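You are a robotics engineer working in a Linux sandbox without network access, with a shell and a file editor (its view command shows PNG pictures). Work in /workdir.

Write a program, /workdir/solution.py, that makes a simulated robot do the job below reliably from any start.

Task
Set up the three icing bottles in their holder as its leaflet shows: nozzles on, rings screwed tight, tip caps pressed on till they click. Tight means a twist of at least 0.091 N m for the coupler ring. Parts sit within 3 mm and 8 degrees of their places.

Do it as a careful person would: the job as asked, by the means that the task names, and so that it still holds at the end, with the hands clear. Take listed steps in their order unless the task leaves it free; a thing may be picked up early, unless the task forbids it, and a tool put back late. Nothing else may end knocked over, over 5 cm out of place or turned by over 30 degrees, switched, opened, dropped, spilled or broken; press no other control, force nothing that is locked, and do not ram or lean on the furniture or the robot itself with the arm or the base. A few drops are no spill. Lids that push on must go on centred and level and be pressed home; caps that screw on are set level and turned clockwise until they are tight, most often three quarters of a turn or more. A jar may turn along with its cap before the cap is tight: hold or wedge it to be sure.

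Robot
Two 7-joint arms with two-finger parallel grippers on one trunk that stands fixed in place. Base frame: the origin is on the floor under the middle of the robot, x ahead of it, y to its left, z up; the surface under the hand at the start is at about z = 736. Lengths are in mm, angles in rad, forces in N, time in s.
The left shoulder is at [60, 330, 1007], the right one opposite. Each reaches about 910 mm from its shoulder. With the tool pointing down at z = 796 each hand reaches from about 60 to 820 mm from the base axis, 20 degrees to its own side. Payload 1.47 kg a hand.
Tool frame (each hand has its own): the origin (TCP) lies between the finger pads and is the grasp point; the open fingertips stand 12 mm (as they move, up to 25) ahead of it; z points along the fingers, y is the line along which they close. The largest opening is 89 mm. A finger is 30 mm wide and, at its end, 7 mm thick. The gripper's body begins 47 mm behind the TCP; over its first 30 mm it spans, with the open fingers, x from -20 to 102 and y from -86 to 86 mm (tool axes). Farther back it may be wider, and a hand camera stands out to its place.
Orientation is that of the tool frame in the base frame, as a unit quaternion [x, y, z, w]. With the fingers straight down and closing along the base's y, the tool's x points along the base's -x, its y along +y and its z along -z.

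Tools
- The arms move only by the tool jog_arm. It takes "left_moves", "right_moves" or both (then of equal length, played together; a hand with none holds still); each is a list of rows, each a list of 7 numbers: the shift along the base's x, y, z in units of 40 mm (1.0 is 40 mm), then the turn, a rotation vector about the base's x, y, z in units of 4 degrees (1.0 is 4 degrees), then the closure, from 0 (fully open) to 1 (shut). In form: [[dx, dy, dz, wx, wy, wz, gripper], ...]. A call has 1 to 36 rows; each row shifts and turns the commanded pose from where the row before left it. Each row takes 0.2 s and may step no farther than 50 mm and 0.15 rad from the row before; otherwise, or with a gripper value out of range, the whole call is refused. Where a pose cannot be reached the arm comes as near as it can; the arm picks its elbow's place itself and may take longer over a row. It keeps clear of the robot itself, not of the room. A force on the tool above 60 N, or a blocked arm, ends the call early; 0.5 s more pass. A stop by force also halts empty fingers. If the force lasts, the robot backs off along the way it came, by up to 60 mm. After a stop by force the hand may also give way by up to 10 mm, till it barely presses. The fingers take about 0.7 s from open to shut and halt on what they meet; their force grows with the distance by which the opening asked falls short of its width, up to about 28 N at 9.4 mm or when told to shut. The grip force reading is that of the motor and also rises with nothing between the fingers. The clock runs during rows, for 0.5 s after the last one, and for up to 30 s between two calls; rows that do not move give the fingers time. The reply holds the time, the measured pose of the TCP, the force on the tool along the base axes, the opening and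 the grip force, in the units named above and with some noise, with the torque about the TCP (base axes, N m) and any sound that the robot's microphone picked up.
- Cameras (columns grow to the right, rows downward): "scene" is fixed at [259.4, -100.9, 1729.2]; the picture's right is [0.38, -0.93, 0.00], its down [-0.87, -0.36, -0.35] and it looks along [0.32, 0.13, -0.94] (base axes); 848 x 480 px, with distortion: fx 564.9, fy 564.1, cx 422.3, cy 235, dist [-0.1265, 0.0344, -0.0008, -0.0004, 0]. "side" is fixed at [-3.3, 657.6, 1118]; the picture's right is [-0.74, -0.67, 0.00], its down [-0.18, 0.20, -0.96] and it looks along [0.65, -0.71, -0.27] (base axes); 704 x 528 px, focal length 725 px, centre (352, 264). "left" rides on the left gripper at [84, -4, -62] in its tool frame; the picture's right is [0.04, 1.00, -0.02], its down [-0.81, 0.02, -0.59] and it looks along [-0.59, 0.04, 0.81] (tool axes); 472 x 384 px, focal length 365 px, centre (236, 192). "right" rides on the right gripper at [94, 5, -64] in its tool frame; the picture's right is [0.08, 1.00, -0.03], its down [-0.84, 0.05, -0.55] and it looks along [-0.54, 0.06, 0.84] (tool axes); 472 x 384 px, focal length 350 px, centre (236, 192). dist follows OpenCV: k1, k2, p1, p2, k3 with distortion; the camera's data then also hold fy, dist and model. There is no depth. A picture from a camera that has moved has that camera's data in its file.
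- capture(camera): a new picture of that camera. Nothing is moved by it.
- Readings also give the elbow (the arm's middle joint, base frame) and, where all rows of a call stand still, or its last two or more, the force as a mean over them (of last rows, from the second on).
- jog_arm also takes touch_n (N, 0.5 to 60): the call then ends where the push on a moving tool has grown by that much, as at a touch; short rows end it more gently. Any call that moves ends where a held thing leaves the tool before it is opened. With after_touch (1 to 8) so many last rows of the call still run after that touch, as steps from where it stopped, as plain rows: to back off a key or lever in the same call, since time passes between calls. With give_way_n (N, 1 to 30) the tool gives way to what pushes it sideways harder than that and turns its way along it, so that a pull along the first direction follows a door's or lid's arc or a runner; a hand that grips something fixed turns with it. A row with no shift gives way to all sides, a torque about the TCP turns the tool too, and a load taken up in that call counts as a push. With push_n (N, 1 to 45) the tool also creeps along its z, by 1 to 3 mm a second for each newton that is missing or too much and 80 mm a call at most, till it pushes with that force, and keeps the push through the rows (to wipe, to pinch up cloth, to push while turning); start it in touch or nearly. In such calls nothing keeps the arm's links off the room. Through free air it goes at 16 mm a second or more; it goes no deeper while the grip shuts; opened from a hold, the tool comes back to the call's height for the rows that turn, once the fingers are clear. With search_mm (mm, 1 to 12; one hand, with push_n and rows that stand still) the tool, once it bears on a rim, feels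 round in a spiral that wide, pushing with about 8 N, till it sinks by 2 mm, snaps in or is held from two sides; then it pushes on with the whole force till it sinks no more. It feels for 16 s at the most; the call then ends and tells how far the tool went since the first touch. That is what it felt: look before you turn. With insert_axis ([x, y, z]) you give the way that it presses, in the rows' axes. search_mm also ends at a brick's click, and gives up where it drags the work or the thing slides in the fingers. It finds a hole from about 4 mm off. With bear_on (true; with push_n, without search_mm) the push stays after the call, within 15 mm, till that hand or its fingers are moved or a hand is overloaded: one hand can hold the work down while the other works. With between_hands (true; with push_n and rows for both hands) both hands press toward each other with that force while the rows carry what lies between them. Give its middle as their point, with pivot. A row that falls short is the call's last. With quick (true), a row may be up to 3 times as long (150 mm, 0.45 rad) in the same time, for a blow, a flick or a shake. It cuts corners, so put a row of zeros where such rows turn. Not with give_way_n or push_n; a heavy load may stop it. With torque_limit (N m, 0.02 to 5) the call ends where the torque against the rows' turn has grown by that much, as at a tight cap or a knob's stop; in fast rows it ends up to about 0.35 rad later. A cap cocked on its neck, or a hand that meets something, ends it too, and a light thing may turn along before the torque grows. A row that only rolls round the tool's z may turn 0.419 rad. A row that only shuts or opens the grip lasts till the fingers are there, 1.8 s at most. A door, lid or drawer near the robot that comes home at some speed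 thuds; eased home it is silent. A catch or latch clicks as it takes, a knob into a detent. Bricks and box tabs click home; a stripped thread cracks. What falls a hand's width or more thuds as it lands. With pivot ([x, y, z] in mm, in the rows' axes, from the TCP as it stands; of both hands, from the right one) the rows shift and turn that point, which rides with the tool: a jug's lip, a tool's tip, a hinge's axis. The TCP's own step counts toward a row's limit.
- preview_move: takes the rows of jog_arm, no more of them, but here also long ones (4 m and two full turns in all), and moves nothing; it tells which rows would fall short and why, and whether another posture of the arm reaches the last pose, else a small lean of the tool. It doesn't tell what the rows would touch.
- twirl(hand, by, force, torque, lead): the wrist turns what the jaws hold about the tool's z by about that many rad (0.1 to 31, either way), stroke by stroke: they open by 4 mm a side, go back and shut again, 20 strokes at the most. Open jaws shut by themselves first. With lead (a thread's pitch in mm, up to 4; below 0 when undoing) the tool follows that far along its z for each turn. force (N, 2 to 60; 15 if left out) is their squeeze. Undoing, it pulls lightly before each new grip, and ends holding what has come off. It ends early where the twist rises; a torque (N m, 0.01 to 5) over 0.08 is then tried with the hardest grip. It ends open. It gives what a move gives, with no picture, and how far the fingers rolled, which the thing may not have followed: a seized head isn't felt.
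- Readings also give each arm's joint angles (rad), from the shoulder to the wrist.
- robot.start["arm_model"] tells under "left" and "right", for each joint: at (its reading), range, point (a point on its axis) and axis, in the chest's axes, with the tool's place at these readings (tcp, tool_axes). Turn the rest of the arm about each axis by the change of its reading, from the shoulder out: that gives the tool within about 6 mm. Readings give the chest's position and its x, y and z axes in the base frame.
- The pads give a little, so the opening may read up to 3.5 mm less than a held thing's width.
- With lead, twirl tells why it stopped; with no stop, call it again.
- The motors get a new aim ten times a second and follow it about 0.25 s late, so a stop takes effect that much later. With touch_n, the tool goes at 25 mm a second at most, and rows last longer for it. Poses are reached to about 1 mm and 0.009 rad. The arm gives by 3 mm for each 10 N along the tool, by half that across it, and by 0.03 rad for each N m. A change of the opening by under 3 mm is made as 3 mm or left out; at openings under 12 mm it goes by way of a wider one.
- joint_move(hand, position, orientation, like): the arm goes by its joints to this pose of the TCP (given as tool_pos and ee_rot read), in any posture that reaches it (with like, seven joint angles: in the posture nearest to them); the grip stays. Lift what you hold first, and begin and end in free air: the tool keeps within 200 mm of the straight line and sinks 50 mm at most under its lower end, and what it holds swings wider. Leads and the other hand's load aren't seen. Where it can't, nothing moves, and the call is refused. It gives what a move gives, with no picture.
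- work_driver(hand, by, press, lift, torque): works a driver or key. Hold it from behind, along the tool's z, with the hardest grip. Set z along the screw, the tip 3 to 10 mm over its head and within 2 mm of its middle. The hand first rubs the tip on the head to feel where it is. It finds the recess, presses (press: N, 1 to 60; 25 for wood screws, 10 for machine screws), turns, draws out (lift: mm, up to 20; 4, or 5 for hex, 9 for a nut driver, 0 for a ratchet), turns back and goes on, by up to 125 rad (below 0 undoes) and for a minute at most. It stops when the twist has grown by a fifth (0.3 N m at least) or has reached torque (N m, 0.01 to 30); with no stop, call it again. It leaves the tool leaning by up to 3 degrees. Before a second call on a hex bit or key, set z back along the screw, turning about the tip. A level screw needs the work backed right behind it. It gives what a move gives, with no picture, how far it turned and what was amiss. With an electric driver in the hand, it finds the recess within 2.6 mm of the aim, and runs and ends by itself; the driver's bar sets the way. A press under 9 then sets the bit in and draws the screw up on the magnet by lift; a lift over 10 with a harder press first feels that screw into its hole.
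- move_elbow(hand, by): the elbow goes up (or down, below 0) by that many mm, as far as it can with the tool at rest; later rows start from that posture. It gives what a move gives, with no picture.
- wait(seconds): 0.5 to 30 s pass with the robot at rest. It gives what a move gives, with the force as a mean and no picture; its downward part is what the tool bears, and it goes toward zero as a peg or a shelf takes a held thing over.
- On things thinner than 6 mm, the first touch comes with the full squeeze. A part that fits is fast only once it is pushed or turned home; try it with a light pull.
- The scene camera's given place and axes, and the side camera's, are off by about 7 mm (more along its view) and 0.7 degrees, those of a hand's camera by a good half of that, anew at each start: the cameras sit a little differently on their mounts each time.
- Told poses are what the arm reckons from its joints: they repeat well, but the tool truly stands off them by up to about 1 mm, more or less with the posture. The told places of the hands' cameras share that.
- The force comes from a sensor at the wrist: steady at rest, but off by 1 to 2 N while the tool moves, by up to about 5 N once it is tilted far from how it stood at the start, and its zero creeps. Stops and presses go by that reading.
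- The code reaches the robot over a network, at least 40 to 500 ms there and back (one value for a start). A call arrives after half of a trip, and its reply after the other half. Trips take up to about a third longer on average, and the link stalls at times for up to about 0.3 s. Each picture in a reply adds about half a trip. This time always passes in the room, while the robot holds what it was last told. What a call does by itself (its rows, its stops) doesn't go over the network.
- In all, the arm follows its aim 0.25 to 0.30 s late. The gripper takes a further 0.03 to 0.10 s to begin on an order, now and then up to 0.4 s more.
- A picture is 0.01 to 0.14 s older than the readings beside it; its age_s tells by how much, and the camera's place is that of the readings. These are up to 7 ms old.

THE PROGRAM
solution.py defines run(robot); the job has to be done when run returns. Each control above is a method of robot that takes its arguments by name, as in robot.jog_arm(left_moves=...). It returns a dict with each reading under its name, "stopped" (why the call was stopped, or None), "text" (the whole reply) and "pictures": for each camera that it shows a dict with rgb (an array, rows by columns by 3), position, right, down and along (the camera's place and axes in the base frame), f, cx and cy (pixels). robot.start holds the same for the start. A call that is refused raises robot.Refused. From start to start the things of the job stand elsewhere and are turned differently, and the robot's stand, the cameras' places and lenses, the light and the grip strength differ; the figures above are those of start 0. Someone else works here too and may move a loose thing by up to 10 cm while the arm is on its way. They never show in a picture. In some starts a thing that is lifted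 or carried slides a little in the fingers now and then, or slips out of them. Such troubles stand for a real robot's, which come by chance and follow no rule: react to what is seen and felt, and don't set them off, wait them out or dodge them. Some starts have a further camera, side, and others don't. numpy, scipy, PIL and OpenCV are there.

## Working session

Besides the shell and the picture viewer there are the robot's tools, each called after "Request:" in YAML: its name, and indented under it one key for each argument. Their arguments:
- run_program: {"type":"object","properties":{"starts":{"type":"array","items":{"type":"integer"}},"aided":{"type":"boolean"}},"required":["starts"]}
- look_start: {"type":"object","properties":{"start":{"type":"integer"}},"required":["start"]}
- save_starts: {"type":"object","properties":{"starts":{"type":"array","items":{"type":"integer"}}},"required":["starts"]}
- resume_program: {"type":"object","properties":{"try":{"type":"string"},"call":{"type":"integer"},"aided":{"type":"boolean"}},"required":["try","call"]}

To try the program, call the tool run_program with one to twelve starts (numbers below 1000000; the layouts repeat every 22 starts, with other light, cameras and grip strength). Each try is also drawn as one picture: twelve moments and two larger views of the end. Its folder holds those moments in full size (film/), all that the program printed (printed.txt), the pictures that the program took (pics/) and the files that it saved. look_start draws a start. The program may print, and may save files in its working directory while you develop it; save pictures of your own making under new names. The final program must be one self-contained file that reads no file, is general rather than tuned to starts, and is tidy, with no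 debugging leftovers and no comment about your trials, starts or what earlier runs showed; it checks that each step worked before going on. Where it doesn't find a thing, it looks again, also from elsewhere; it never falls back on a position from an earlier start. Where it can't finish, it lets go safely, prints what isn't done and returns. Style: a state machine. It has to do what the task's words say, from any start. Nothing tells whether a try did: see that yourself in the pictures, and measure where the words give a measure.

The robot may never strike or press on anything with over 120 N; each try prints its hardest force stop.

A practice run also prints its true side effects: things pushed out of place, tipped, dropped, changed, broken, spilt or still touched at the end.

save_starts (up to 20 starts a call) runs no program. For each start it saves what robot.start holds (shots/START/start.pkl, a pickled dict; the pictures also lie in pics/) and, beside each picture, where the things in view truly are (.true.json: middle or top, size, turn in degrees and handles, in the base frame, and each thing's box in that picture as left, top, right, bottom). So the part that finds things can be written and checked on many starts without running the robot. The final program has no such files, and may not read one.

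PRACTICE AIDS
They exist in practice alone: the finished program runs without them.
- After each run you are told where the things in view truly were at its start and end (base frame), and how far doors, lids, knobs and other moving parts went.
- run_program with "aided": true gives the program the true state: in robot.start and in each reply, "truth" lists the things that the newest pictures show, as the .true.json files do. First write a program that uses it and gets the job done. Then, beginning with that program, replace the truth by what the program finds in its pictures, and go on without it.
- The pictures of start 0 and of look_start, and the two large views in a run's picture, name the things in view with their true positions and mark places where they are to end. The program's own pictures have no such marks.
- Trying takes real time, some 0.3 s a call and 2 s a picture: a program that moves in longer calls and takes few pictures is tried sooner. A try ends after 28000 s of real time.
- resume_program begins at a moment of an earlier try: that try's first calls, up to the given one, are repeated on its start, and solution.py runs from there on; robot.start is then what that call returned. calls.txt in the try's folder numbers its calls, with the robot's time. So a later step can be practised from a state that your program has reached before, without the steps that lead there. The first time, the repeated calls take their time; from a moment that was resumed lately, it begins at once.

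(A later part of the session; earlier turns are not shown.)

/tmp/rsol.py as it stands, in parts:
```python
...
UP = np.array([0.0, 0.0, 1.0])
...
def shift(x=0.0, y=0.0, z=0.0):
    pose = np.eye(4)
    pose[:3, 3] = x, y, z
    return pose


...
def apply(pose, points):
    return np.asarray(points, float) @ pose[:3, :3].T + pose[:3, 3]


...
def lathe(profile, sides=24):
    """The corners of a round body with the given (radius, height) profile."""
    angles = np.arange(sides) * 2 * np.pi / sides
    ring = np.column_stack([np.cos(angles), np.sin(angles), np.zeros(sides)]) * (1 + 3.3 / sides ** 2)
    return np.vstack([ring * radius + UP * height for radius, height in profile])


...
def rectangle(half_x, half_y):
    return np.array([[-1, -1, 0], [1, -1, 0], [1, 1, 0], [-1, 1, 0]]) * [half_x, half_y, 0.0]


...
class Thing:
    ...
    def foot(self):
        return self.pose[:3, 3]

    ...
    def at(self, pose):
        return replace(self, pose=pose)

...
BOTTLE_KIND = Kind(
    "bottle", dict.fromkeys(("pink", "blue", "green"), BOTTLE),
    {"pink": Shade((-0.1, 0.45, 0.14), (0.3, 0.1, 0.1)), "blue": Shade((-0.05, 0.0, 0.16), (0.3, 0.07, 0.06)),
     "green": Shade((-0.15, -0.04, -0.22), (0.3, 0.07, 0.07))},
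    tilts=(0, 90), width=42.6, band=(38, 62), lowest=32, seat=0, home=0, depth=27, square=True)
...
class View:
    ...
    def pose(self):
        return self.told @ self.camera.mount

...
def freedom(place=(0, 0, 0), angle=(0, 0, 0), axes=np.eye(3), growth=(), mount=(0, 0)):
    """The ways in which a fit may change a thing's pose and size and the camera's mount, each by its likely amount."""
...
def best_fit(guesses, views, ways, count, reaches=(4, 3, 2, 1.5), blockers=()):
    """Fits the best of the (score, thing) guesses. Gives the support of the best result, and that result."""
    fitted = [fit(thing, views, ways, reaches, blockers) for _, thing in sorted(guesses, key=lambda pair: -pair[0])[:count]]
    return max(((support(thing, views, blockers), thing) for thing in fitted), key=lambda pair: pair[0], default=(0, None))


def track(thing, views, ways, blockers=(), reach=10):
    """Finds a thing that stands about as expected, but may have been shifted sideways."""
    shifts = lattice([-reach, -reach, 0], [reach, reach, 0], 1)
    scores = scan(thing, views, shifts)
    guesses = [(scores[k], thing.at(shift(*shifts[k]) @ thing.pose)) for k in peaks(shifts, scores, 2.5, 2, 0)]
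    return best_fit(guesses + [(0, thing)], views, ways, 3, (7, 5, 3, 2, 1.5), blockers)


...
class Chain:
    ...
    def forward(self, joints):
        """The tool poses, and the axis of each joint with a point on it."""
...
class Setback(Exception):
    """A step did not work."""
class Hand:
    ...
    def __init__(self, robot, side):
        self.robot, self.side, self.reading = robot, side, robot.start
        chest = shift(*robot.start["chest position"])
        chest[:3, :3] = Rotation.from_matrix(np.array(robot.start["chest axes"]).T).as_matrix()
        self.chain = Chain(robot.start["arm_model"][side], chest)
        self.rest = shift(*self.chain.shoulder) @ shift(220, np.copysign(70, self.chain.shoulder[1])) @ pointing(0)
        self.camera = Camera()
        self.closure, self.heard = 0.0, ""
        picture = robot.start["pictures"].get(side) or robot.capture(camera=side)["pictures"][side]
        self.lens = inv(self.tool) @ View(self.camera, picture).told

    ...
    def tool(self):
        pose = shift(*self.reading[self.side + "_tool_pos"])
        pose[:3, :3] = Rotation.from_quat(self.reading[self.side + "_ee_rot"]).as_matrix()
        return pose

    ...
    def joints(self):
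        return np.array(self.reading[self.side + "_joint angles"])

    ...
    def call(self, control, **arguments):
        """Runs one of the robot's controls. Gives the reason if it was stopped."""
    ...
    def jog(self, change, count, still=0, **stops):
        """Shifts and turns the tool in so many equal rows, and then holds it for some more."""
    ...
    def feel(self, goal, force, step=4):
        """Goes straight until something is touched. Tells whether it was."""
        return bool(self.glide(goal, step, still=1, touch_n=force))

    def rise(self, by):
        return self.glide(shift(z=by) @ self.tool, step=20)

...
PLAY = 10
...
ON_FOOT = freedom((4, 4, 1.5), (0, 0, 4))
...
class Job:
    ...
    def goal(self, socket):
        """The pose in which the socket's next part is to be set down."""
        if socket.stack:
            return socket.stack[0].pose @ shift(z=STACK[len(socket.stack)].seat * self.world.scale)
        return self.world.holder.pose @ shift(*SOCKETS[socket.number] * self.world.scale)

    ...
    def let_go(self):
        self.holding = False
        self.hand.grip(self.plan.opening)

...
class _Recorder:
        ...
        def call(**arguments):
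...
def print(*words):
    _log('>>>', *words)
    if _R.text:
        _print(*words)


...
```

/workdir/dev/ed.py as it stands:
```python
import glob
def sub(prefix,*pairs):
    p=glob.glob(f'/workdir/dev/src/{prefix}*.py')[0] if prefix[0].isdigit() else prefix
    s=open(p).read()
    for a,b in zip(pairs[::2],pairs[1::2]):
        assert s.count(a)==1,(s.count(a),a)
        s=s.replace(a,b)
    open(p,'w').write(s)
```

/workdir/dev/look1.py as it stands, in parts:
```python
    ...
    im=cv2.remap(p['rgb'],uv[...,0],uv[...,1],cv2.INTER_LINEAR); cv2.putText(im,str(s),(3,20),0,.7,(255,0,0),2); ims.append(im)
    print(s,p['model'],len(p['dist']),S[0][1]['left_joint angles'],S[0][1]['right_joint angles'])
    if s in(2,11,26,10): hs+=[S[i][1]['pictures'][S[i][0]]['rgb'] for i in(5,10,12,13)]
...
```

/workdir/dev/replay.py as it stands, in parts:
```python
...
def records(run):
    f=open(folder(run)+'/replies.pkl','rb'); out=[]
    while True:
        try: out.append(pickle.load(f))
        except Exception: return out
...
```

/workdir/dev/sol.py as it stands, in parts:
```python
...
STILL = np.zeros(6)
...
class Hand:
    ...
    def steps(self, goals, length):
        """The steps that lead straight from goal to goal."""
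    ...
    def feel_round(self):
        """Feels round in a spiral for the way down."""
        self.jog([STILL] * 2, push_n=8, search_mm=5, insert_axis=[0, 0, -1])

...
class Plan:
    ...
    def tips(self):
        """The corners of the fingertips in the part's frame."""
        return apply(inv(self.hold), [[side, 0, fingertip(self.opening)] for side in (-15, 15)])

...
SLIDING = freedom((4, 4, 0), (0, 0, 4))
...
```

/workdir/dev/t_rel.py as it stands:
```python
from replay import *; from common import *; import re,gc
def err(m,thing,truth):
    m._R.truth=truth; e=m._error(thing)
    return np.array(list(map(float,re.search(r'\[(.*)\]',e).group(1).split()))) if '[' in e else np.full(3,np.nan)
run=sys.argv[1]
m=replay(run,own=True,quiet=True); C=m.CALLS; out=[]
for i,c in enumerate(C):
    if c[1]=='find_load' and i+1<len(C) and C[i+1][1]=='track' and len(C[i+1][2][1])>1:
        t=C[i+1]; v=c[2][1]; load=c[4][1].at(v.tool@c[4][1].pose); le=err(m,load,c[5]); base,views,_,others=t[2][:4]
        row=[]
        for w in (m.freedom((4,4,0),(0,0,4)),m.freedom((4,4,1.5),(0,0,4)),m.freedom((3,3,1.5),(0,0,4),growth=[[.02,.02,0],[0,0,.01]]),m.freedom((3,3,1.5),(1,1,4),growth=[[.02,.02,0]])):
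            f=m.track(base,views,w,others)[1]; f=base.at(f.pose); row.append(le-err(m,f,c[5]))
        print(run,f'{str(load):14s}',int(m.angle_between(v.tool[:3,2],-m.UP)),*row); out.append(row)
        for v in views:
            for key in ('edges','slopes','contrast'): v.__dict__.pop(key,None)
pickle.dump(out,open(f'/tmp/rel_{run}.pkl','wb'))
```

```bash
cd /workdir/dev && python3 - <<'E'
import ed
ed.sub('40','''    """Finds a thing that stands about as expected, but may have been shifted sideways."""
''','''    """Finds a thing that stands about as expected, but may have been shifted sideways."""
    ways = np.vstack([ways, BLUR])
''','''    return best_fit(guesses + [(0, thing)], views, ways, 3, (7, 5, 3, 2, 1.5), blockers, hidden=0.15)
''','''    score, found = best_fit(guesses + [(0, thing)], views, ways, 3, (7, 5, 3, 2, 1.5), blockers, hidden=0.15)
    return score, thing.at(found.pose)
''','''BOARD_WAYS = freedom((6, 6, 0), (0, 0, 3), growth=[[0.04, 0, 0], [0, 0.04, 0]])
''','''BOARD_WAYS = freedom((6, 6, 0), (0, 0, 3), growth=[[0.04, 0, 0], [0, 0.04, 0]])
BLUR = freedom(growth=[[0.02, 0.02, 0], [0, 0, 0.01]])  # a thing may look a little larger or smaller than it is
''')
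ed.sub('55','''    def feel_round(self):
        """Feels round in a spiral for the way down."""
        self.jog([STILL] * 2, push_n=8, search_mm=5, insert_axis=[0, 0, -1])

''','','''        goal = self.chain.forward(joints[None])[0][0]
        stop = self.call(self.robot.joint_move, hand=self.side, position=goal[:3, 3].tolist(), like=joints.tolist(),
                         orientation=Rotation.from_matrix(goal[:3, :3]).as_quat().tolist())
        if stop:
''','''        *way, goal = self.chain.forward(np.linspace(self.joints, joints, int(abs(joints - self.joints).max() / 0.08) + 2))[0][1:]
        try:
            stop = self.call(self.robot.joint_move, hand=self.side, position=goal[:3, 3].tolist(), like=joints.tolist(),
                             orientation=Rotation.from_matrix(goal[:3, :3]).as_quat().tolist())
        except Setback:
            stop = self.jog(self.steps(way + [goal], 40))
        if stop:
''','''"""Goes by the joints to this posture."""''','''"""Goes by the joints to this posture. If that is refused, the tool is led along the same way."""''')
ed.sub('60','''    corners = tips[:, None] + np.outer([-14.5, 14.5], tool[:3, 0])
''','''    corners = tips[:, None] + apply(tool, rectangle(14.5, (kind.width + PLAY) / 2 + 7))
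''','''        goals = [goal for goal in goals
                 if (goal @ inv(plan.hold))[2, 2] < -0.15 and apply(goal, plan.tips)[:, 2].min() > self.world.table + 1]
''','''        lifts = [max(self.world.table + 1.5 - apply(goal, plan.tips)[:, 2].min(), 0) for goal in goals]
        goals = [shift(z=lift) @ goal for goal, lift in zip(goals, lifts) if (goal @ inv(plan.hold))[2, 2] < -0.15 and lift < 7]
''')
ed.sub('70','''        touched = hand.feel(shift(z=-12) @ seat, 4)
        if hand.tool[2, 3] > seat[2, 3] + 3 and self.grips(part) and (part.kind is BOTTLE_KIND or plan.setbacks):
            hand.feel_round()
        short = hand.tool[2, 3] - seat[2, 3]
        if not self.grips(part) or not touched or short > (8 if part.kind is BOTTLE_KIND else 3):
            raise Setback(f"the {part} did not go into its seat ({short:+.0f} mm)")
''','''        self.lower(seat)
''','''    def grips(self, part):''','''    def lower(self, seat):
        """Lowers the held part into its seat. Where it comes to stand on a rim, it tries a little to each side."""
        hand, part = self.hand, self.plan.part
        for offset in [np.zeros(3), *lathe([(2 + part.kind.square, 0)], 6)[[0, 2, 4, 1, 3, 5]]]:
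            touched = hand.feel(shift(*offset - 12 * UP) @ seat, 4)
            short = hand.tool[2, 3] - seat[2, 3]
            if not touched or not self.grips(part):
                break
            if short < (8 if part.kind is BOTTLE_KIND else 2.8):
                return
            hand.rise(4)
        raise Setback(f"the {part} did not go into its seat ({short:+.0f} mm)")

    def grips(self, part):''','''        score, found = track(base, views, SLIDING, others)
''','''        score, found = track(base, views, ON_FOOT, others)
''','''        if socket.stack:
            for part in socket.stack[::-1]:
                part.pose = shift(*found.foot - base.foot) @ part.pose
''','''        found.pose[2, 3] = base.foot[2]
        if socket.stack:
            for part in socket.stack[::-1]:
                part.pose = found.pose @ inv(base.pose) @ part.pose
''','''        hand.feel(shift(z=-50) @ tool, 4)
        self.let_go()
''','''        hand.feel(shift(z=-50) @ tool, 4)
        hand.rise(1.5)
        self.let_go()
''')
E
python3 build.py debug
```

```text
(no output)
```

Request:
run_program:
  starts: [8,2,11,26]
  aided: true

```text
start 8: the program ran to its end; ended at 773 s after 414 calls; force stops 0; side effects: none; picture: runs/013_start8/film.png
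truly, at the start (base frame, mm): bottle holder middle [586.0, -50.0, 749.0], turned 138.0 degrees; green icing bottle middle [555.0, 130.0, 790.0], turned 48.0 degrees; star nozzle middle [566.0, -430.0, 756.0], turned 41.0 degrees; blue icing bottle middle [646.0, 219.0, 790.0], turned -52.0 degrees; writing nozzle middle [607.0, -343.0, 756.0], turned 145.0 degrees; pink icing bottle middle [721.0, 69.0, 790.0], turned 10.0 degrees; leaf nozzle middle [484.0, -421.0, 756.0], turned 1.0 degrees; coupler ring middle [492.0, -365.0, 747.0], turned -78.0 degrees; green tip cap middle [585.0, -246.0, 741.0], turned -111.0 degrees; coupler ring middle [697.0, -437.0, 739.0], turned -129.0 degrees; blue tip cap middle [637.0, -410.0, 749.0], turned 127.0 degrees; coupler ring middle [540.0, -249.0, 744.0], turned -176.0 degrees; pink tip cap middle [493.0, -288.0, 749.0], turned -17.0 degrees; nozzle board middle [576.0, -366.0, 736.0], turned -103.0 degrees
truly, at the end (base frame, mm): bottle holder middle [586.0, -50.0, 749.0], turned 138.0 degrees; green icing bottle middle [642.0, -109.0, 790.0], turned 47.0 degrees; star nozzle middle [642.0, -109.0, 847.0], turned 105.0 degrees; blue icing bottle middle [582.0, -55.0, 790.0], turned -43.0 degrees; writing nozzle middle [583.0, -55.0, 847.0], turned -176.0 degrees; pink icing bottle middle [522.0, -1.0, 790.0], turned -44.0 degrees; leaf nozzle middle [522.0, -1.0, 847.0], turned 43.0 degrees; coupler ring middle [642.0, -109.0, 828.0], turned 120.0 degrees; green tip cap middle [642.0, -109.0, 858.0], turned -155.0 degrees; coupler ring middle [582.0, -55.0, 828.0], turned 103.0 degrees; blue tip cap middle [583.0, -55.0, 858.0], turned 168.0 degrees; coupler ring middle [522.0, -1.0, 828.0], turned 6.0 degrees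; pink tip cap middle [522.0, -1.0, 858.0], turned 14.0 degrees; tea towel middle [419.0, -646.0, 752.0], its own corners [[554.0, -653.0, 733.0], [491.0, -594.0, 733.0], [283.0, -679.0, 733.0], [385.0, -657.0, 760.0]], 21% lying open; pink t-shirt middle [563.0, 517.0, 764.0], its own corners (two of the hem, then the upper outer ends) [[642.0, 511.0, 733.0], [569.0, 512.0, 733.0], [527.0, 621.0, 733.0], [607.0, 433.0, 733.0]], the middle of its top edge [483.0, 551.0, 737.0], 20% lying open; nozzle board middle [576.0, -366.0, 736.0], turned -103.0 degrees
take: the fingers closed to 0 mm, which is not the width of the black nozzle
Done: the three bottles stand in the holder with their nozzles, tight rings and clicked caps.

start 2: the program ran to its end; ended at 1227 s after 594 calls; force stops 0; side effects: none; picture: runs/013_start2/film.png
truly, at the start (base frame, mm): bottle holder middle [693.0, 21.0, 750.0], turned -142.0 degrees; blue icing bottle middle [720.0, 366.0, 794.0], turned -16.0 degrees; star nozzle middle [595.0, -342.0, 749.0], turned 33.0 degrees; green icing bottle middle [542.0, 370.0, 786.0], turned -20.0 degrees; writing nozzle middle [763.0, -215.0, 757.0], turned 27.0 degrees; pink icing bottle middle [752.0, 216.0, 794.0], turned 144.0 degrees; leaf nozzle middle [684.0, -154.0, 757.0], turned -11.0 degrees; coupler ring middle [732.0, -282.0, 748.0], turned 45.0 degrees; blue tip cap middle [597.0, -195.0, 750.0], turned 47.0 degrees; coupler ring middle [676.0, -223.0, 748.0], turned -85.0 degrees; green tip cap middle [728.0, -174.0, 750.0], turned -26.0 degrees; coupler ring middle [650.0, -292.0, 748.0], turned -152.0 degrees; pink tip cap middle [752.0, -378.0, 742.0], turned -111.0 degrees; nozzle board middle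 [653.0, -235.0, 736.0], turned -115.0 degrees; tea towel middle [465.0, -527.0, 752.0], its own corners [[599.0, -535.0, 733.0], [537.0, -475.0, 733.0], [328.0, -559.0, 733.0], [430.0, -537.0, 760.0]], 21% lying open; bottle board middle [722.0, 293.0, 736.0], turned -96.0 degrees
truly, at the end (base frame, mm): bottle holder middle [695.0, 22.0, 750.0], turned -144.0 degrees; blue icing bottle middle [770.0, 66.0, 794.0], turned -54.0 degrees; star nozzle middle [770.0, 67.0, 855.0], turned 66.0 degrees; green icing bottle middle [700.0, 16.0, 794.0], turned 36.0 degrees; writing nozzle middle [701.0, 16.0, 855.0], turned 66.0 degrees; pink icing bottle middle [631.0, -35.0, 794.0], turned 126.0 degrees; leaf nozzle middle [631.0, -35.0, 855.0], turned 10.0 degrees; coupler ring middle [700.0, 16.0, 834.0], turned -124.0 degrees; blue tip cap middle [770.0, 67.0, 867.0], turned 64.0 degrees; coupler ring middle [631.0, -35.0, 834.0], turned 104.0 degrees; green tip cap middle [701.0, 16.0, 867.0], turned -20.0 degrees; coupler ring middle [770.0, 66.0, 834.0], turned 36.0 degrees; pink tip cap middle [631.0, -35.0, 867.0], turned 53.0 degrees; tea towel middle [465.0, -527.0, 752.0], its own corners [[599.0, -535.0, 733.0], [537.0, -475.0, 733.0], [328.0, -559.0, 733.0], [430.0, -537.0, 760.0]], 21% lying open
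click: the blue cap did not click
Done: the three bottles stand in the holder with their nozzles, tight rings and clicked caps.

start 11: the program ran to its end; ended at 1322 s after 836 calls; force stops 0; side effects: none; picture: runs/013_start11/film.png
truly, at the start (base frame, mm): bottle holder middle [605.0, 76.0, 749.0], turned -9.0 degrees; blue icing bottle middle [617.0, 472.0, 781.0], turned -112.0 degrees; star nozzle middle [709.0, -238.0, 740.0], turned 87.0 degrees; green icing bottle middle [481.0, 321.0, 781.0], turned -161.0 degrees; writing nozzle middle [480.0, -117.0, 748.0], turned -105.0 degrees; pink icing bottle middle [792.0, 415.0, 753.0], turned -100.0 degrees; leaf nozzle middle [693.0, -84.0, 756.0], turned 96.0 degrees; coupler ring middle [506.0, -301.0, 741.0], turned -104.0 degrees; blue tip cap middle [630.0, -226.0, 750.0], turned 170.0 degrees; coupler ring middle [608.0, -134.0, 748.0], turned -97.0 degrees; green tip cap middle [521.0, -201.0, 750.0], turned 130.0 degrees; coupler ring middle [576.0, -218.0, 748.0], turned -147.0 degrees; pink tip cap middle [638.0, -274.0, 742.0], turned 58.0 degrees; bottle board middle [623.0, 333.0, 738.0], turned -79.0 degrees; nozzle board middle [597.0, -164.0, 737.0], turned -93.0 degrees
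truly, at the end (base frame, mm): bottle holder middle [605.0, 76.0, 749.0], turned -9.0 degrees; blue icing bottle middle [531.0, 95.0, 789.0], turned -99.0 degrees; star nozzle middle [710.0, -238.0, 740.0], turned 83.0 degrees; green icing bottle middle [607.0, 82.0, 789.0], turned 169.0 degrees; writing nozzle middle [606.0, 83.0, 843.0], turned -81.0 degrees; pink icing bottle middle [682.0, 70.0, 789.0], turned -11.0 degrees; leaf nozzle middle [682.0, 70.0, 843.0], turned 79.0 degrees; coupler ring middle [607.0, 82.0, 825.0], turned 108.0 degrees; blue tip cap middle [630.0, -226.0, 750.0], turned 170.0 degrees; coupler ring middle [608.0, -134.0, 748.0], turned -98.0 degrees; green tip cap middle [606.0, 83.0, 854.0], turned 145.0 degrees; coupler ring middle [682.0, 70.0, 825.0], turned 47.0 degrees; pink tip cap middle [682.0, 70.0, 854.0], turned -159.0 degrees; tea towel middle [441.0, -472.0, 754.0], its own corners [[575.0, -467.0, 734.0], [508.0, -414.0, 734.0], [308.0, -517.0, 734.0], [408.0, -486.0, 761.0]], 21% lying open; pink t-shirt middle [478.0, 699.0, 765.0], its own corners (two of the hem, then the upper outer ends) [[557.0, 700.0, 735.0], [485.0, 695.0, 735.0], [433.0, 799.0, 735.0], [529.0, 620.0, 735.0]], the middle of its top edge [395.0, 726.0, 738.0], 20% lying open; bottle board middle [623.0, 333.0, 738.0], turned -79.0 degrees
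put_on: the holder is not where it was
take: the fingers closed to 19 mm, which is not the width of the gold nozzle
take: the fingers closed to 20 mm, which is not the width of the gold nozzle
take: the fingers closed to 19 mm, which is not the width of the gold nozzle
take: the fingers closed to 20 mm, which is not the width of the gold nozzle
take: the fingers closed to 19 mm, which is not the width of the gold nozzle
take: the fingers closed to 19 mm, which is not the width of the gold nozzle
take: the fingers closed to 19 mm, which is not the width of the gold nozzle
take: the fingers closed to 20 mm, which is not the width of the gold nozzle
take: the fingers closed to 19 mm, which is not the width of the gold nozzle
put_on: the pink cap did not go into its seat (+21 mm)
put_on: the pink cap can't reach its place in this grip
Not done: the blue bottle has no nozzle.

start 26: the program ran to its end; ended at 862 s after 523 calls; force stops 0; side effects: none; picture: runs/013_start26/film.png
truly, at the start (base frame, mm): bottle holder middle [603.0, 14.0, 753.0], turned 147.0 degrees; pink icing bottle middle [809.0, 175.0, 796.0], turned 132.0 degrees; star nozzle middle [712.0, -373.0, 760.0], turned -93.0 degrees; blue icing bottle middle [763.0, 270.0, 796.0], turned 43.0 degrees; writing nozzle middle [578.0, -270.0, 760.0], turned -147.0 degrees; green icing bottle middle [536.0, 267.0, 788.0], turned 19.0 degrees; leaf nozzle middle [581.0, -369.0, 760.0], turned -151.0 degrees; coupler ring middle [644.0, -243.0, 751.0], turned 19.0 degrees; pink tip cap middle [618.0, -174.0, 745.0], turned 65.0 degrees; coupler ring middle [578.0, -186.0, 751.0], turned -118.0 degrees; blue tip cap middle [697.0, -278.0, 753.0], turned 145.0 degrees; coupler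 ring middle [678.0, -388.0, 751.0], turned 163.0 degrees; green tip cap middle [488.0, -223.0, 746.0], turned -82.0 degrees; nozzle board middle [642.0, -301.0, 740.0], turned -101.0 degrees; bottle board middle [718.0, 246.0, 740.0], turned -88.0 degrees
truly, at the end (base frame, mm): bottle holder middle [604.0, 14.0, 753.0], turned 147.0 degrees; pink icing bottle middle [670.0, -38.0, 796.0], turned 145.0 degrees; star nozzle middle [670.0, -38.0, 855.0], turned -76.0 degrees; blue icing bottle middle [599.0, 7.0, 796.0], turned 57.0 degrees; writing nozzle middle [600.0, 7.0, 855.0], turned -129.0 degrees; green icing bottle middle [531.0, 53.0, 796.0], turned -35.0 degrees; leaf nozzle middle [531.0, 54.0, 855.0], turned -114.0 degrees; coupler ring middle [670.0, -38.0, 835.0], turned 156.0 degrees; pink tip cap middle [670.0, -38.0, 866.0], turned 17.0 degrees; coupler ring middle [599.0, 7.0, 835.0], turned 20.0 degrees; blue tip cap middle [600.0, 7.0, 866.0], turned 170.0 degrees; coupler ring middle [531.0, 53.0, 835.0], turned -39.0 degrees; green tip cap middle [531.0, 54.0, 866.0], turned -95.0 degrees; tea towel middle [475.0, -571.0, 756.0], its own corners [[610.0, -573.0, 737.0], [545.0, -517.0, 737.0], [340.0, -610.0, 737.0], [441.0, -583.0, 763.0]], 21% lying open; pink t-shirt middle [571.0, 596.0, 768.0], its own corners (two of the hem, then the upper outer ends) [[650.0, 593.0, 737.0], [577.0, 592.0, 737.0], [531.0, 699.0, 737.0], [618.0, 515.0, 737.0]], the middle of its top edge [489.0, 627.0, 741.0], 20% lying open
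put_on: the holder is not where it was
put_on: the holder is not where it was
Done: the three bottles stand in the holder with their nozzles, tight rings and clicked caps.
```

```bash
cd /workdir && cat > dev/lg.sh <<'E'
#!/bin/bash
# lg.sh RUN [before] [after] [max]: lines around setbacks
grep -m ${4:-4} -B ${2:-5} -A ${3:-5} '>>> [a-z]' /workdir/runs/$1/log.txt | sed -E 's/ +/ /g; s/\[ /[/g' | cut -c1-170
E
chmod +x dev/lg.sh; for s in 8 2 26; do echo "== $s"; dev/lg.sh 013_start$s 7 7; done; echo == 11; dev/lg.sh 013_start11 6 6 2;  grep -B9 -A22 'did not go' runs/013_start11/log.txt | sed -E 's/ +/ /g' | cut -c1-150
```

```text
== 8
[250 #131] track holder 0.74 by [-0.3 0.2 -0.7 0. 0. -0. ] err [-0.7 0.7 -1. ] tilt 0/0
[254 #132] touch 4 left [0.2 0.1 -10.6] F [0.3 -0.2 -0.3]
[259 #135] CHECK
[259 #136] track blue bottle 0.87 by [1.1 -1.6 0. -0.9 -1. 0.1] err [-0.2 0.7 -0.3] tilt 1/0
[259 #136] TAKE black nozzle right lean 0 cost 0 socket 2 
[270 #143] track black nozzle 0.89 by [-0.4 -0.8 -0.8 0. -0. -0. ] err [0.2 0.5 -0.5] tilt 0/0
[275 #145] track black nozzle 0.45 by [-0.4 0.1 -0.7 0. 0. -0. ] err [-71.2 -36.4 -1.2] tilt 0/0
[279 #147] >>> take: the fingers closed to 0 mm, which is not the width of the black nozzle
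[279 #147] RECOVER
[284 #150] SEARCH
[295 #158] stereo [483.8 -420.4 747. ]
[295 #158] found black nozzle 0.74 err [-0.6 -0. 0.1] tilt 0/0 
[295 #158] TAKE silver nozzle right lean 0 cost 0 socket 1 
[302 #162] track silver nozzle 0.68 by [0.1 -0.2 -0.4 0. -0. 0.1] err [-0.7 0.1 -0.6] tilt 0/0
[307 #164] track silver nozzle 0.69 by [-0.3 0.1 -0.3 -0. 0. 0. ] err [-1. 0.2 -0.9] tilt 0/0
== 2
[1081 #507] ! jog_arm stops so far: 1
[1082 #508] ! jog_arm stops so far: 1
[1084 #509] ! jog_arm stops so far: 1
[1085 #510] ! jog_arm stops so far: 1
[1087 #511] ! jog_arm stops so far: 1
[1089 #512] ! jog_arm stops so far: 2 stopped in row 2 (left hand): the arm was blocked; the commanded pose is now the measured one
[1089 #512] pressed 
[1089 #512] >>> click: the blue cap did not click
[1089 #512] RECOVER
[1091 #513] ! jog_arm stops so far: 2
[1092 #514] ! jog_arm stops so far: 2
[1094 #515] ! jog_arm stops so far: 2
[1094 #515] CLICK
[1095 #516] ! jog_arm stops so far: 2
[1097 #517] ! joint_move stops so far: 2
== 26
[585 #330] track white ring 0.62 by [0.2 0. 0.1 -2.2 -4.1 0.1] err [1.1 -0.4 -0.9] tilt 5/0
[585 #330] TAKE green cap right lean 78 cost 27 socket 2 
[594 #334] track green cap 0.97 by [-0.8 -0.6 -0.3 0. 0. 0. ] err [-0.3 -1.2 -1. ] tilt 90/90
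[598 #336] track green cap 0.89 by [0.1 0.4 0.2 -0. -0. -0.4] err [-0.2 -0.9 -0.8] tilt 90/90
[603 #339] PUT_ON
[610 #344] load 0.78 by [-0.7 -0.1 -0. -0. -0.2 -0.1] err [0.5 0.5 -1.4] tilt 1/1 open 19.5
[610 #344] track green bottle 0.12 by [5.1 8.4 -0.2 0. 0. -0.4] err [6.6 8.1 -1.4] tilt 0/0
[610 #344] >>> put_on: the holder is not where it was
[610 #344] RECOVER
[612 #345] PUT_ASIDE
[612 #346] load 0.81 by [-0.1 0. -0.1 -0. -0.5 -0. ] err [0.3 0.4 -1.4] tilt 1/1 open 19.5
[622 #350] touch 4 left [-0.2 -0.9 -49.7] F [-0.2 0.1 1. ]
[627 #354] RELOCATE
[641 #365] stereo [604. 13. 752.4]
[641 #365] track holder 0.79 by [0.1 0. 0. 0. 0. -0.1] err [0.1 0. -0.6] tilt 0/0
--
[666 #381] found green cap 0.79 err [0.2 0.4 -0.1] tilt 90/90 doubtful
[666 #381] TAKE green cap right lean -78 cost 37 socket 2 
[677 #386] track green cap 0.84 by [-0.2 0.1 -0.4 0. 0. 1. ] err [-0.1 0.3 -0.5] tilt 90/90
[681 #388] track green cap 0.82 by [-0.1 0.2 -0.8 0. 0. 0.1] err [-0.2 0.5 -1.2] tilt 90/90
[686 #391] PUT_ON
[692 #395] load 0.78 by [-0.6 0.2 -0. -0. 0.3 0.2] err [1.9 -0.4 1.3] tilt 0/0 open 20.1
[692 #395] track green bottle 0.22 by [-10.4 -5.7 -0.9 0. 0. -0.1] err [-6.9 -5.9 -2.1] tilt 0/0
[692 #395] >>> put_on: the holder is not where it was
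[692 #395] RECOVER
[693 #396] PUT_ASIDE
[693 #397] load 0.78 by [-0. 0. 0. -0. -0. 0.1] err [1.9 -0.4 1.3] tilt 0/0 open 20.1
[701 #401] touch 4 left [-0.7 0.4 -48.9] F [-0.2 -0.2 0.4]
[706 #405] RELOCATE
[719 #416] stereo [604. 13. 752.4]
[719 #416] track holder 0.78 by [0.1 0.2 0. 0. 0. -0.1] err [0.1 0.1 -0.6] tilt 0/0
== 11
[278 #168] TAKE pink bottle left lean 65 cost 32 socket 2 
[284 #172] track pink bottle 0.86 by [0.3 0.3 0.1 0. -0. -0. ] err [0. 0.5 1.1] tilt 90/90
[289 #174] track pink bottle 0.88 by [1.2 0.8 -0.9 0. 0. 0.1] err [1.2 1.2 0.1] tilt 90/90
[293 #177] PUT_ON
[305 #182] load 0.37 by [-0.5 -0.1 -0.3 0. -0.5 0. ] err [0.1 -0.7 -0.9] tilt 1/0 open 38.0
[305 #182] track holder 0.14 by [0.5 -0.6 0. 0. 0. 0. ] err [-0.3 -0.6 0.2] tilt 0/0
[305 #182] >>> put_on: the holder is not where it was
[305 #182] RECOVER
[307 #183] PUT_ASIDE
[307 #184] load 0.39 by [-0.2 0.1 -0.2 -0.1 -0.3 0. ] err [0. -0.6 -0.8] tilt 1/0 open 38.0
[322 #190] touch 4 left [0.1 -0.6 -49.8] F [0.2 0.4 -0.3]
[326 #194] RELOCATE
[345 #206] stereo [604.2 76. 749.1]
--
[475 #291] SEARCH
[484 #299] stereo [392. -204. 748.2]
[484 #299] found black nozzle 0.81 err [-0.5 0.4 -0.2] tilt 0/0 
[484 #299] TAKE gold nozzle right lean 100 cost 55 socket 0 stopover
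[492 #303] track gold nozzle 0.69 by [-0.7 0.5 -0.5 -0. -0. -2.4] err [-1.1 -0. -0.2] tilt 102/102
[496 #305] track gold nozzle 0.66 by [-0.5 -0.3 -1.2 -0. 0. 0.2] err [-1.6 -0.3 -1.4] tilt 102/102
[499 #307] >>> take: the fingers closed to 19 mm, which is not the width of the gold nozzle
[499 #307] RECOVER
[503 #310] SEARCH
[513 #318] stereo [707.4 -238.3 748.2]
[513 #318] found gold nozzle 0.66 err [-0.2 0.3 -0.3] tilt 102/102 doubtful
[513 #318] STUDY
[529 #329] found gold nozzle 0.64 err [-0.6 -0.1 0.3] tilt 102/102 doubtful
[1217 #758] track green cap 0.93 by [ 0.6 0.3 -0.3 0.9 0.2 -0.2] err [-0.3 -0.3 -0.3] tilt 1/0
[1217 #758] TAKE pink cap right lean 12 cost 17 socket 2 
[1227 #763] track pink cap 0.98 by [ 0.5 -0.2 0. -0. -0. -0.4] err [0.1 0.5 0.1] tilt 0/0
[1231 #765] track pink cap 0.96 by [-0.1 0.6 -1.8 0. 0. -0.4] err [ 0. 1.1 -1.7] tilt 0/0
[1236 #768] PUT_ON
[1241 #772] load 0.78 by [-0.5 -0.3 -2.1 -0.2 4.6 -0. ] err [-1.9 -0.8 -3.1] tilt 5/3 open 18.2
[1241 #772] track pink bottle 0.81 by [-0.9 1.3 0.3 0. 0. -2.4] err [-0.5 0.3 -0.5] tilt 0/0
[1243 #774] load 0.71 by [-0. -0.1 -0. -0. -0.1 0. ] err [-2.5 0.1 -2.6] tilt 1/1 open 18.2
[1243 #774] track pink bottle 0.77 by [-0.1 0.2 0.2 0. 0. -0.4] err [-0.6 0.5 -0.5] tilt 0/0
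[1244 #775] >>> put_on: the pink cap did not go into its seat (+21 mm)
[1244 #775] RECOVER
[1245 #776] PUT_ON
[1245 #776] >>> put_on: the pink cap can't reach its place in this grip
[1245 #776] RECOVER
[1246 #777] PUT_ASIDE
[1246 #778] load 0.78 by [-0. 0.1 -0. 0.1 -0.1 0. ] err [-2.1 -0.3 -2.7] tilt 1/1 open 18.2
[1255 #781] touch 4 left [ 0. -0.5 -49.5] F [-0.4 0.1 1. ]
[1259 #785] SEARCH
[1268 #793] stereo [ 384. -112. 748.2]
[1268 #793] found pink cap 0.81 err [-1.1 -0.1 -0.3] tilt 0/0 
[1268 #793] TAKE pink cap left lean 0 cost 11 socket 2 
[1279 #799] track pink cap 0.99 by [-0.6 -0. 0.1 -0. -0. 0.2] err [-1.7 -0.1 -0.2] tilt 0/0
[1283 #801] track pink cap 0.91 by [ 0. 0.4 -0.6 0. -0. -0. ] err [-1.6 0.2 -0.8] tilt 0/0
[1288 #804] PUT_ON
[1292 #808] load 0.79 by [ 0.4 0.2 -0. 0.1 0.6 0. ] err [-1.2 0. -0.9] tilt 0/0 open 18.5
[1292 #808] track pink bottle 0.84 by [-0.8 -0.5 -0. 0. 0. 0.3] err [-1.4 -0. -0.8] tilt 0/0
[1293 #810] load 0.75 by [ 0.4 -0. -0. 0. 0.6 0. ] err [-0.9 -0.1 -0.8] tilt 1/0 open 18.5
[1293 #810] track pink bottle 0.83 by [ 0.1 -0. -0.1 0. 0. 0.1] err [-1.3 -0. -0.8] tilt 0/0
[1296 #811] touch 4 left [ -0.2 -0.3 -12.2] F [-0.5 0.1 0.9]
[1302 #817] ! jog_arm heard: snap
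[1304 #818] pressed heard: snap
[1307 #821] CHECK
```

```bash
cd /workdir/dev && cat > t9.py <<'E'
from replay import *; from common import *
R=[r for r in records('013_start11') if not isinstance(r[2],str)]
for k in (773,775,776):
    n,a,r=R[k]; print(k,n,np.array(a.get('right_moves',[[0]*7])).sum(0),r['stopped'],r['right_tool_pos'],r['right_joint angles'],r['text'][r['text'].find('chest axes'):][60:400])
print([ (k,r[2]) for k,r in enumerate(records('013_start11')) if isinstance(r[2],str)])
E
python3 t9.py; cd ..; grep -v 'stops so far: [0-9]*$' runs/013_start2/log.txt | awk '/TAKE.*cap/{f=1} f' | sed -E 's/ +/ /g' | cut -c1-170 | head -90
```

```text
773 jog_arm [ 0.25  0.18 -1.19 -0.49  1.01 -0.61  3.  ] None [688.4, 73.4, 894.1] [0.525, 1.194, 0.202, 0.429, -0.188, 1.388, 0.089] 0]]
775 jog_arm [ 0.05  0.04 -0.81 -0.14  0.02 -0.02 11.  ] None [688.7, 73.5, 894.8] [0.525, 1.19, 0.202, 0.433, -0.19, 1.386, 0.089] 0]]
776 jog_arm [0.   0.   0.41 0.   0.   0.   1.  ] None [686.7, 72.2, 910.4] [0.532, 1.18, 0.18, 0.408, -0.168, 1.417, 0.082] 0]]
[(179, 'it found no way there; nothing moved'), (187, 'it found no way there; nothing moved')]
[762 #345] TAKE pink cap right lean -130 cost 24 socket 2 stopover
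[773 #350] track pink cap 0.92 by [ 0. 0.3 -0.3 -0. -0. -0. ] err [-1.5 0.5 1.2] tilt 180/180
[778 #352] track pink cap 0.86 by [ 1.2 0. -2.7 -0. -0. 0. ] err [-0.3 0.6 -1.5] tilt 180/180
[785 #355] PUT_ASIDE
[785 #356] load 0.80 by [ 0.2 0.1 0. 0. -0.2 0. ] err [ 0.4 0.6 -0.3] tilt 180/180 open 20.4
[798 #361] touch 4 left [ -0.4 -0.7 -49.3] F [-1. -0.6 1.6]
[804 #365] SEARCH
[817 #373] stereo [ 448. -184. 748.3]
[817 #373] found pink cap 0.75 err [-0.7 -1.8 1.2] tilt 180/180 doubtful
[817 #373] STUDY
[840 #384] found pink cap 0.69 err [-1.1 -0.6 0.8] tilt 180/180 doubtful
[840 #384] TAKE pink cap right lean -130 cost 25 socket 2 stopover
[854 #389] track pink cap 0.87 by [ 0.2 0.6 -0.2 0. 0. -0.1] err [-0.9 0. 0.6] tilt 180/180
[859 #391] track pink cap 0.87 by [ 0.4 0.5 -1.6 0. -0. -0.3] err [-0.5 0.5 -1. ] tilt 180/180
[866 #394] PUT_ASIDE
[866 #395] load 0.68 by [ 1. 0.6 0.2 0.2 -1.3 0.2] err [-1.3 0.7 -1.1] tilt 178/180 open 20.7
[881 #400] touch 4 left [ -0.1 0.4 -49.2] F [-1. -0.7 2. ]
[887 #404] SEARCH
[899 #412] stereo [ 416. -252. 748.3]
[899 #412] found pink cap 0.63 err [-0.9 -1.5 0.7] tilt 90/90 doubtful
[899 #412] STUDY
[922 #423] found pink cap 0.72 err [-0.8 -0.5 1. ] tilt 90/90 doubtful
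[922 #423] TAKE pink cap right lean -78 cost 36 socket 2 
[935 #428] track pink cap 0.81 by [-0.5 0.1 -0.6 0. 0. 1.2] err [-1.3 -0.6 0.4] tilt 90/90
[940 #430] track pink cap 0.69 by [ 0.3 0.6 -1.2 -0. -0. 0.5] err [-0.9 -0.1 -0.8] tilt 90/90
[947 #433] PUT_ON
[954 #437] load 0.77 by [ 0.2 0.1 0. 0. -0.2 -0. ] err [ 0.3 -0.2 1.2] tilt 0/0 open 20.1
[954 #437] track pink bottle 0.58 by [ 3.6 -1.8 0.9 0. 0. -3.4] err [ 3.8 -3. 1.6] tilt 0/0
[956 #439] load 0.77 by [ 0.1 0.1 0. 0. -0. -0. ] err [ 0.3 -0.3 1.1] tilt 0/0 open 20.1
[956 #439] track pink bottle 0.36 by [ 1.4 -1.5 0.6 0. 0. -2.1] err [ 5.2 -4.5 1.3] tilt 0/0
[960 #440] touch 4 left [ -0.1 -0.5 -26.3] F [-2.4 -1.9 1.2]
[963 #442] touch 4 left [ -1.1 -0.6 -26.3] F [-2.3 -2. 1.3]
[967 #444] touch 4 left [ -0.4 -1. -13.3] F [-3. -1.9 1.4]
[977 #451] ! jog_arm heard: snap
[979 #452] pressed heard: snap
[984 #455] CHECK
[984 #456] track pink cap 0.75 by [-2.3 4. 0.8 -0.9 -1.1 0.2] err [ 0.7 -0.4 1.9] tilt 1/0
[998 #464] stereo [633.2 -39.5 868.2]
[998 #464] track pink bottle 0.65 by [-5.3 2.7 0.5 0. 0. 4.5] err [-2.1 -1.8 1.2] tilt 0/0
[998 #464] track pink cap 0.81 by [ 0.6 -0.2 0.5 -0.4 -0.1 -0. ] err [-1.5 -1.9 1.6] tilt 0/0
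[998 #464] TAKE blue cap right lean 35 cost 23 socket 0 
[1008 #468] track blue cap 0.86 by [ 0.1 1.2 -0.4 -0. 0. 0.2] err [-1.4 0.1 1.3] tilt 0/0
[1013 #470] track blue cap 0.87 by [-0.1 0.2 -1.7 0. -0. -0.3] err [-1.5 0.3 -0.4] tilt 0/0
[1020 #473] PUT_ON
[1026 #477] load 0.89 by [-1.1 0. 2. -0. 0.9 -0. ] err [-1. -0.3 -2.4] tilt 1/0 open 20.7
[1026 #477] track blue bottle 0.96 by [ 2.3 -2.3 0.2 0. 0. -3. ] err [-1.2 -0.4 0.9] tilt 0/0
[1028 #479] load 0.88 by [-0.5 -0.1 -0. -0. -0.2 -0. ] err [-1.3 -0.3 -2.6] tilt 0/1 open 20.7
[1028 #479] track blue bottle 0.84 by [ 0.1 0. -0. 0. 0. -0.2] err [-1.2 -0.3 0.7] tilt 0/0
[1032 #480] touch 4 left [-1. -0.6 -9.2] F [ 0.7 -0.6 -0.4]
[1046 #489] ! jog_arm stops so far: 1 stopped in row 2 (right hand): the arm was blocked; the commanded pose is now the measured one
[1046 #489] pressed 
[1051 #492] CHECK
[1051 #493] track blue cap 0.99 by [ 1.2 0.2 -0.2 0.9 -0.1 0. ] err [-1. -0.2 -0. ] tilt 1/0
[1051 #493] CLICK
[1068 #501] track blue bottle 0.70 by [ 1.6 -0.3 0.1 0. 0. 0.7] err [ 0.4 -0.6 0.8] tilt 0/0
[1073 #502] touch 4 left [-0.4 -0.5 -9.3] F [0.6 0.7 1.1]
[1089 #512] ! jog_arm stops so far: 2 stopped in row 2 (left hand): the arm was blocked; the commanded pose is now the measured one
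[1089 #512] pressed 
[1089 #512] >>> click: the blue cap did not click
[1089 #512] RECOVER
[1094 #515] CLICK
[1099 #519] track blue bottle 0.89 by [ 0.6 -0.8 0.2 0. 0. 0.5] err [ 0. -1.4 0.9] tilt 0/0
[1105 #520] touch 4 left [-0.8 0.5 -9.3] F [0.6 0.5 1.8]
[1120 #530] ! jog_arm heard: snap stops so far: 3 stopped in row 2 (left hand): the arm was blocked; the commanded pose is now the measured one
[1120 #530] pressed heard: snap
[1122 #531] CHECK
[1122 #532] track blue cap 0.86 by [ 0.4 1.2 -0.1 0.3 0.7 0.1] err [-0.4 -0.3 1. ] tilt 1/0
[1122 #532] TAKE green cap right lean 12 cost 7 socket 1 
[1132 #537] track green cap 0.93 by [ 1.5 1.4 -0.6 -0. -0. 0.2] err [-0.8 0.1 1.2] tilt 0/0
[1138 #539] track green cap 0.77 by [-0.4 0.7 -1.7 -0. 0. -0. ] err [-1.2 0.7 -0.5] tilt 0/0
[1144 #542] PUT_ON
[1150 #546] load 0.84 by [-1. 0.1 2.4 -0. 1.1 0. ] err [-1.7 -0.3 -1.9] tilt 2/0 open 20.4
[1150 #546] track green bottle 0.73 by [-0.1 -1.4 0.2 0. 0. -3.4] err [-1.1 -1.8 0.9] tilt 0/0
[1154 #548] load 0.76 by [ 0.3 0.2 -1.3 -0. 0.4 -0. ] err [-2.1 -0.4 -1.7] tilt 0/1 open 20.4
[1154 #548] track green bottle 0.74 by [-0.1 0.1 0.1 0. 0. -0.4] err [-1.2 -1.6 0.9] tilt 0/0
[1158 #549] touch 4 left [ -1.3 0. -10. ] F [ 0.4 -0.1 -0.2]
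[1173 #559] ! jog_arm stops so far: 4 stopped in row 2 (right hand): the arm was blocked; the commanded pose is now the measured one
[1173 #559] pressed 
[1178 #562] CHECK
[1178 #563] track green cap 0.97 by [ 1.4 0.5 -0. -0.5 -0.2 0.2] err [-0.8 -1.1 0.2] tilt 1/0
[1178 #563] CLICK
[1182 #566] track green bottle 0.77 by [ 1. -0.3 0. 0. 0. 2.2] err [-1.2 -0.9 0.8] tilt 0/0
[1188 #567] touch 4 left [ -0.9 -0.5 -10.6] F [ 0.2 -0.1 -0.1]
[1203 #577] ! jog_arm heard: snap stops so far: 5 stopped in row 2 (right hand): the arm was blocked; the commanded pose is now the measured one
[1203 #577] pressed heard: snap
[1205 #578] CHECK
[1205 #579] track green cap 0.90 by [ 1. 1.1 -0.2 -0.8 0.5 0.4] err [-1.1 -0.8 1. ] tilt 1/0
[1205 #579] INSPECT
[1212 #583] CHECK
[1212 #584] track blue cap 0.97 by [-0.1 1.5 -0.4 -0.4 0.4 0.2] err [-1. -0.8 0.7] tilt 1/0
```

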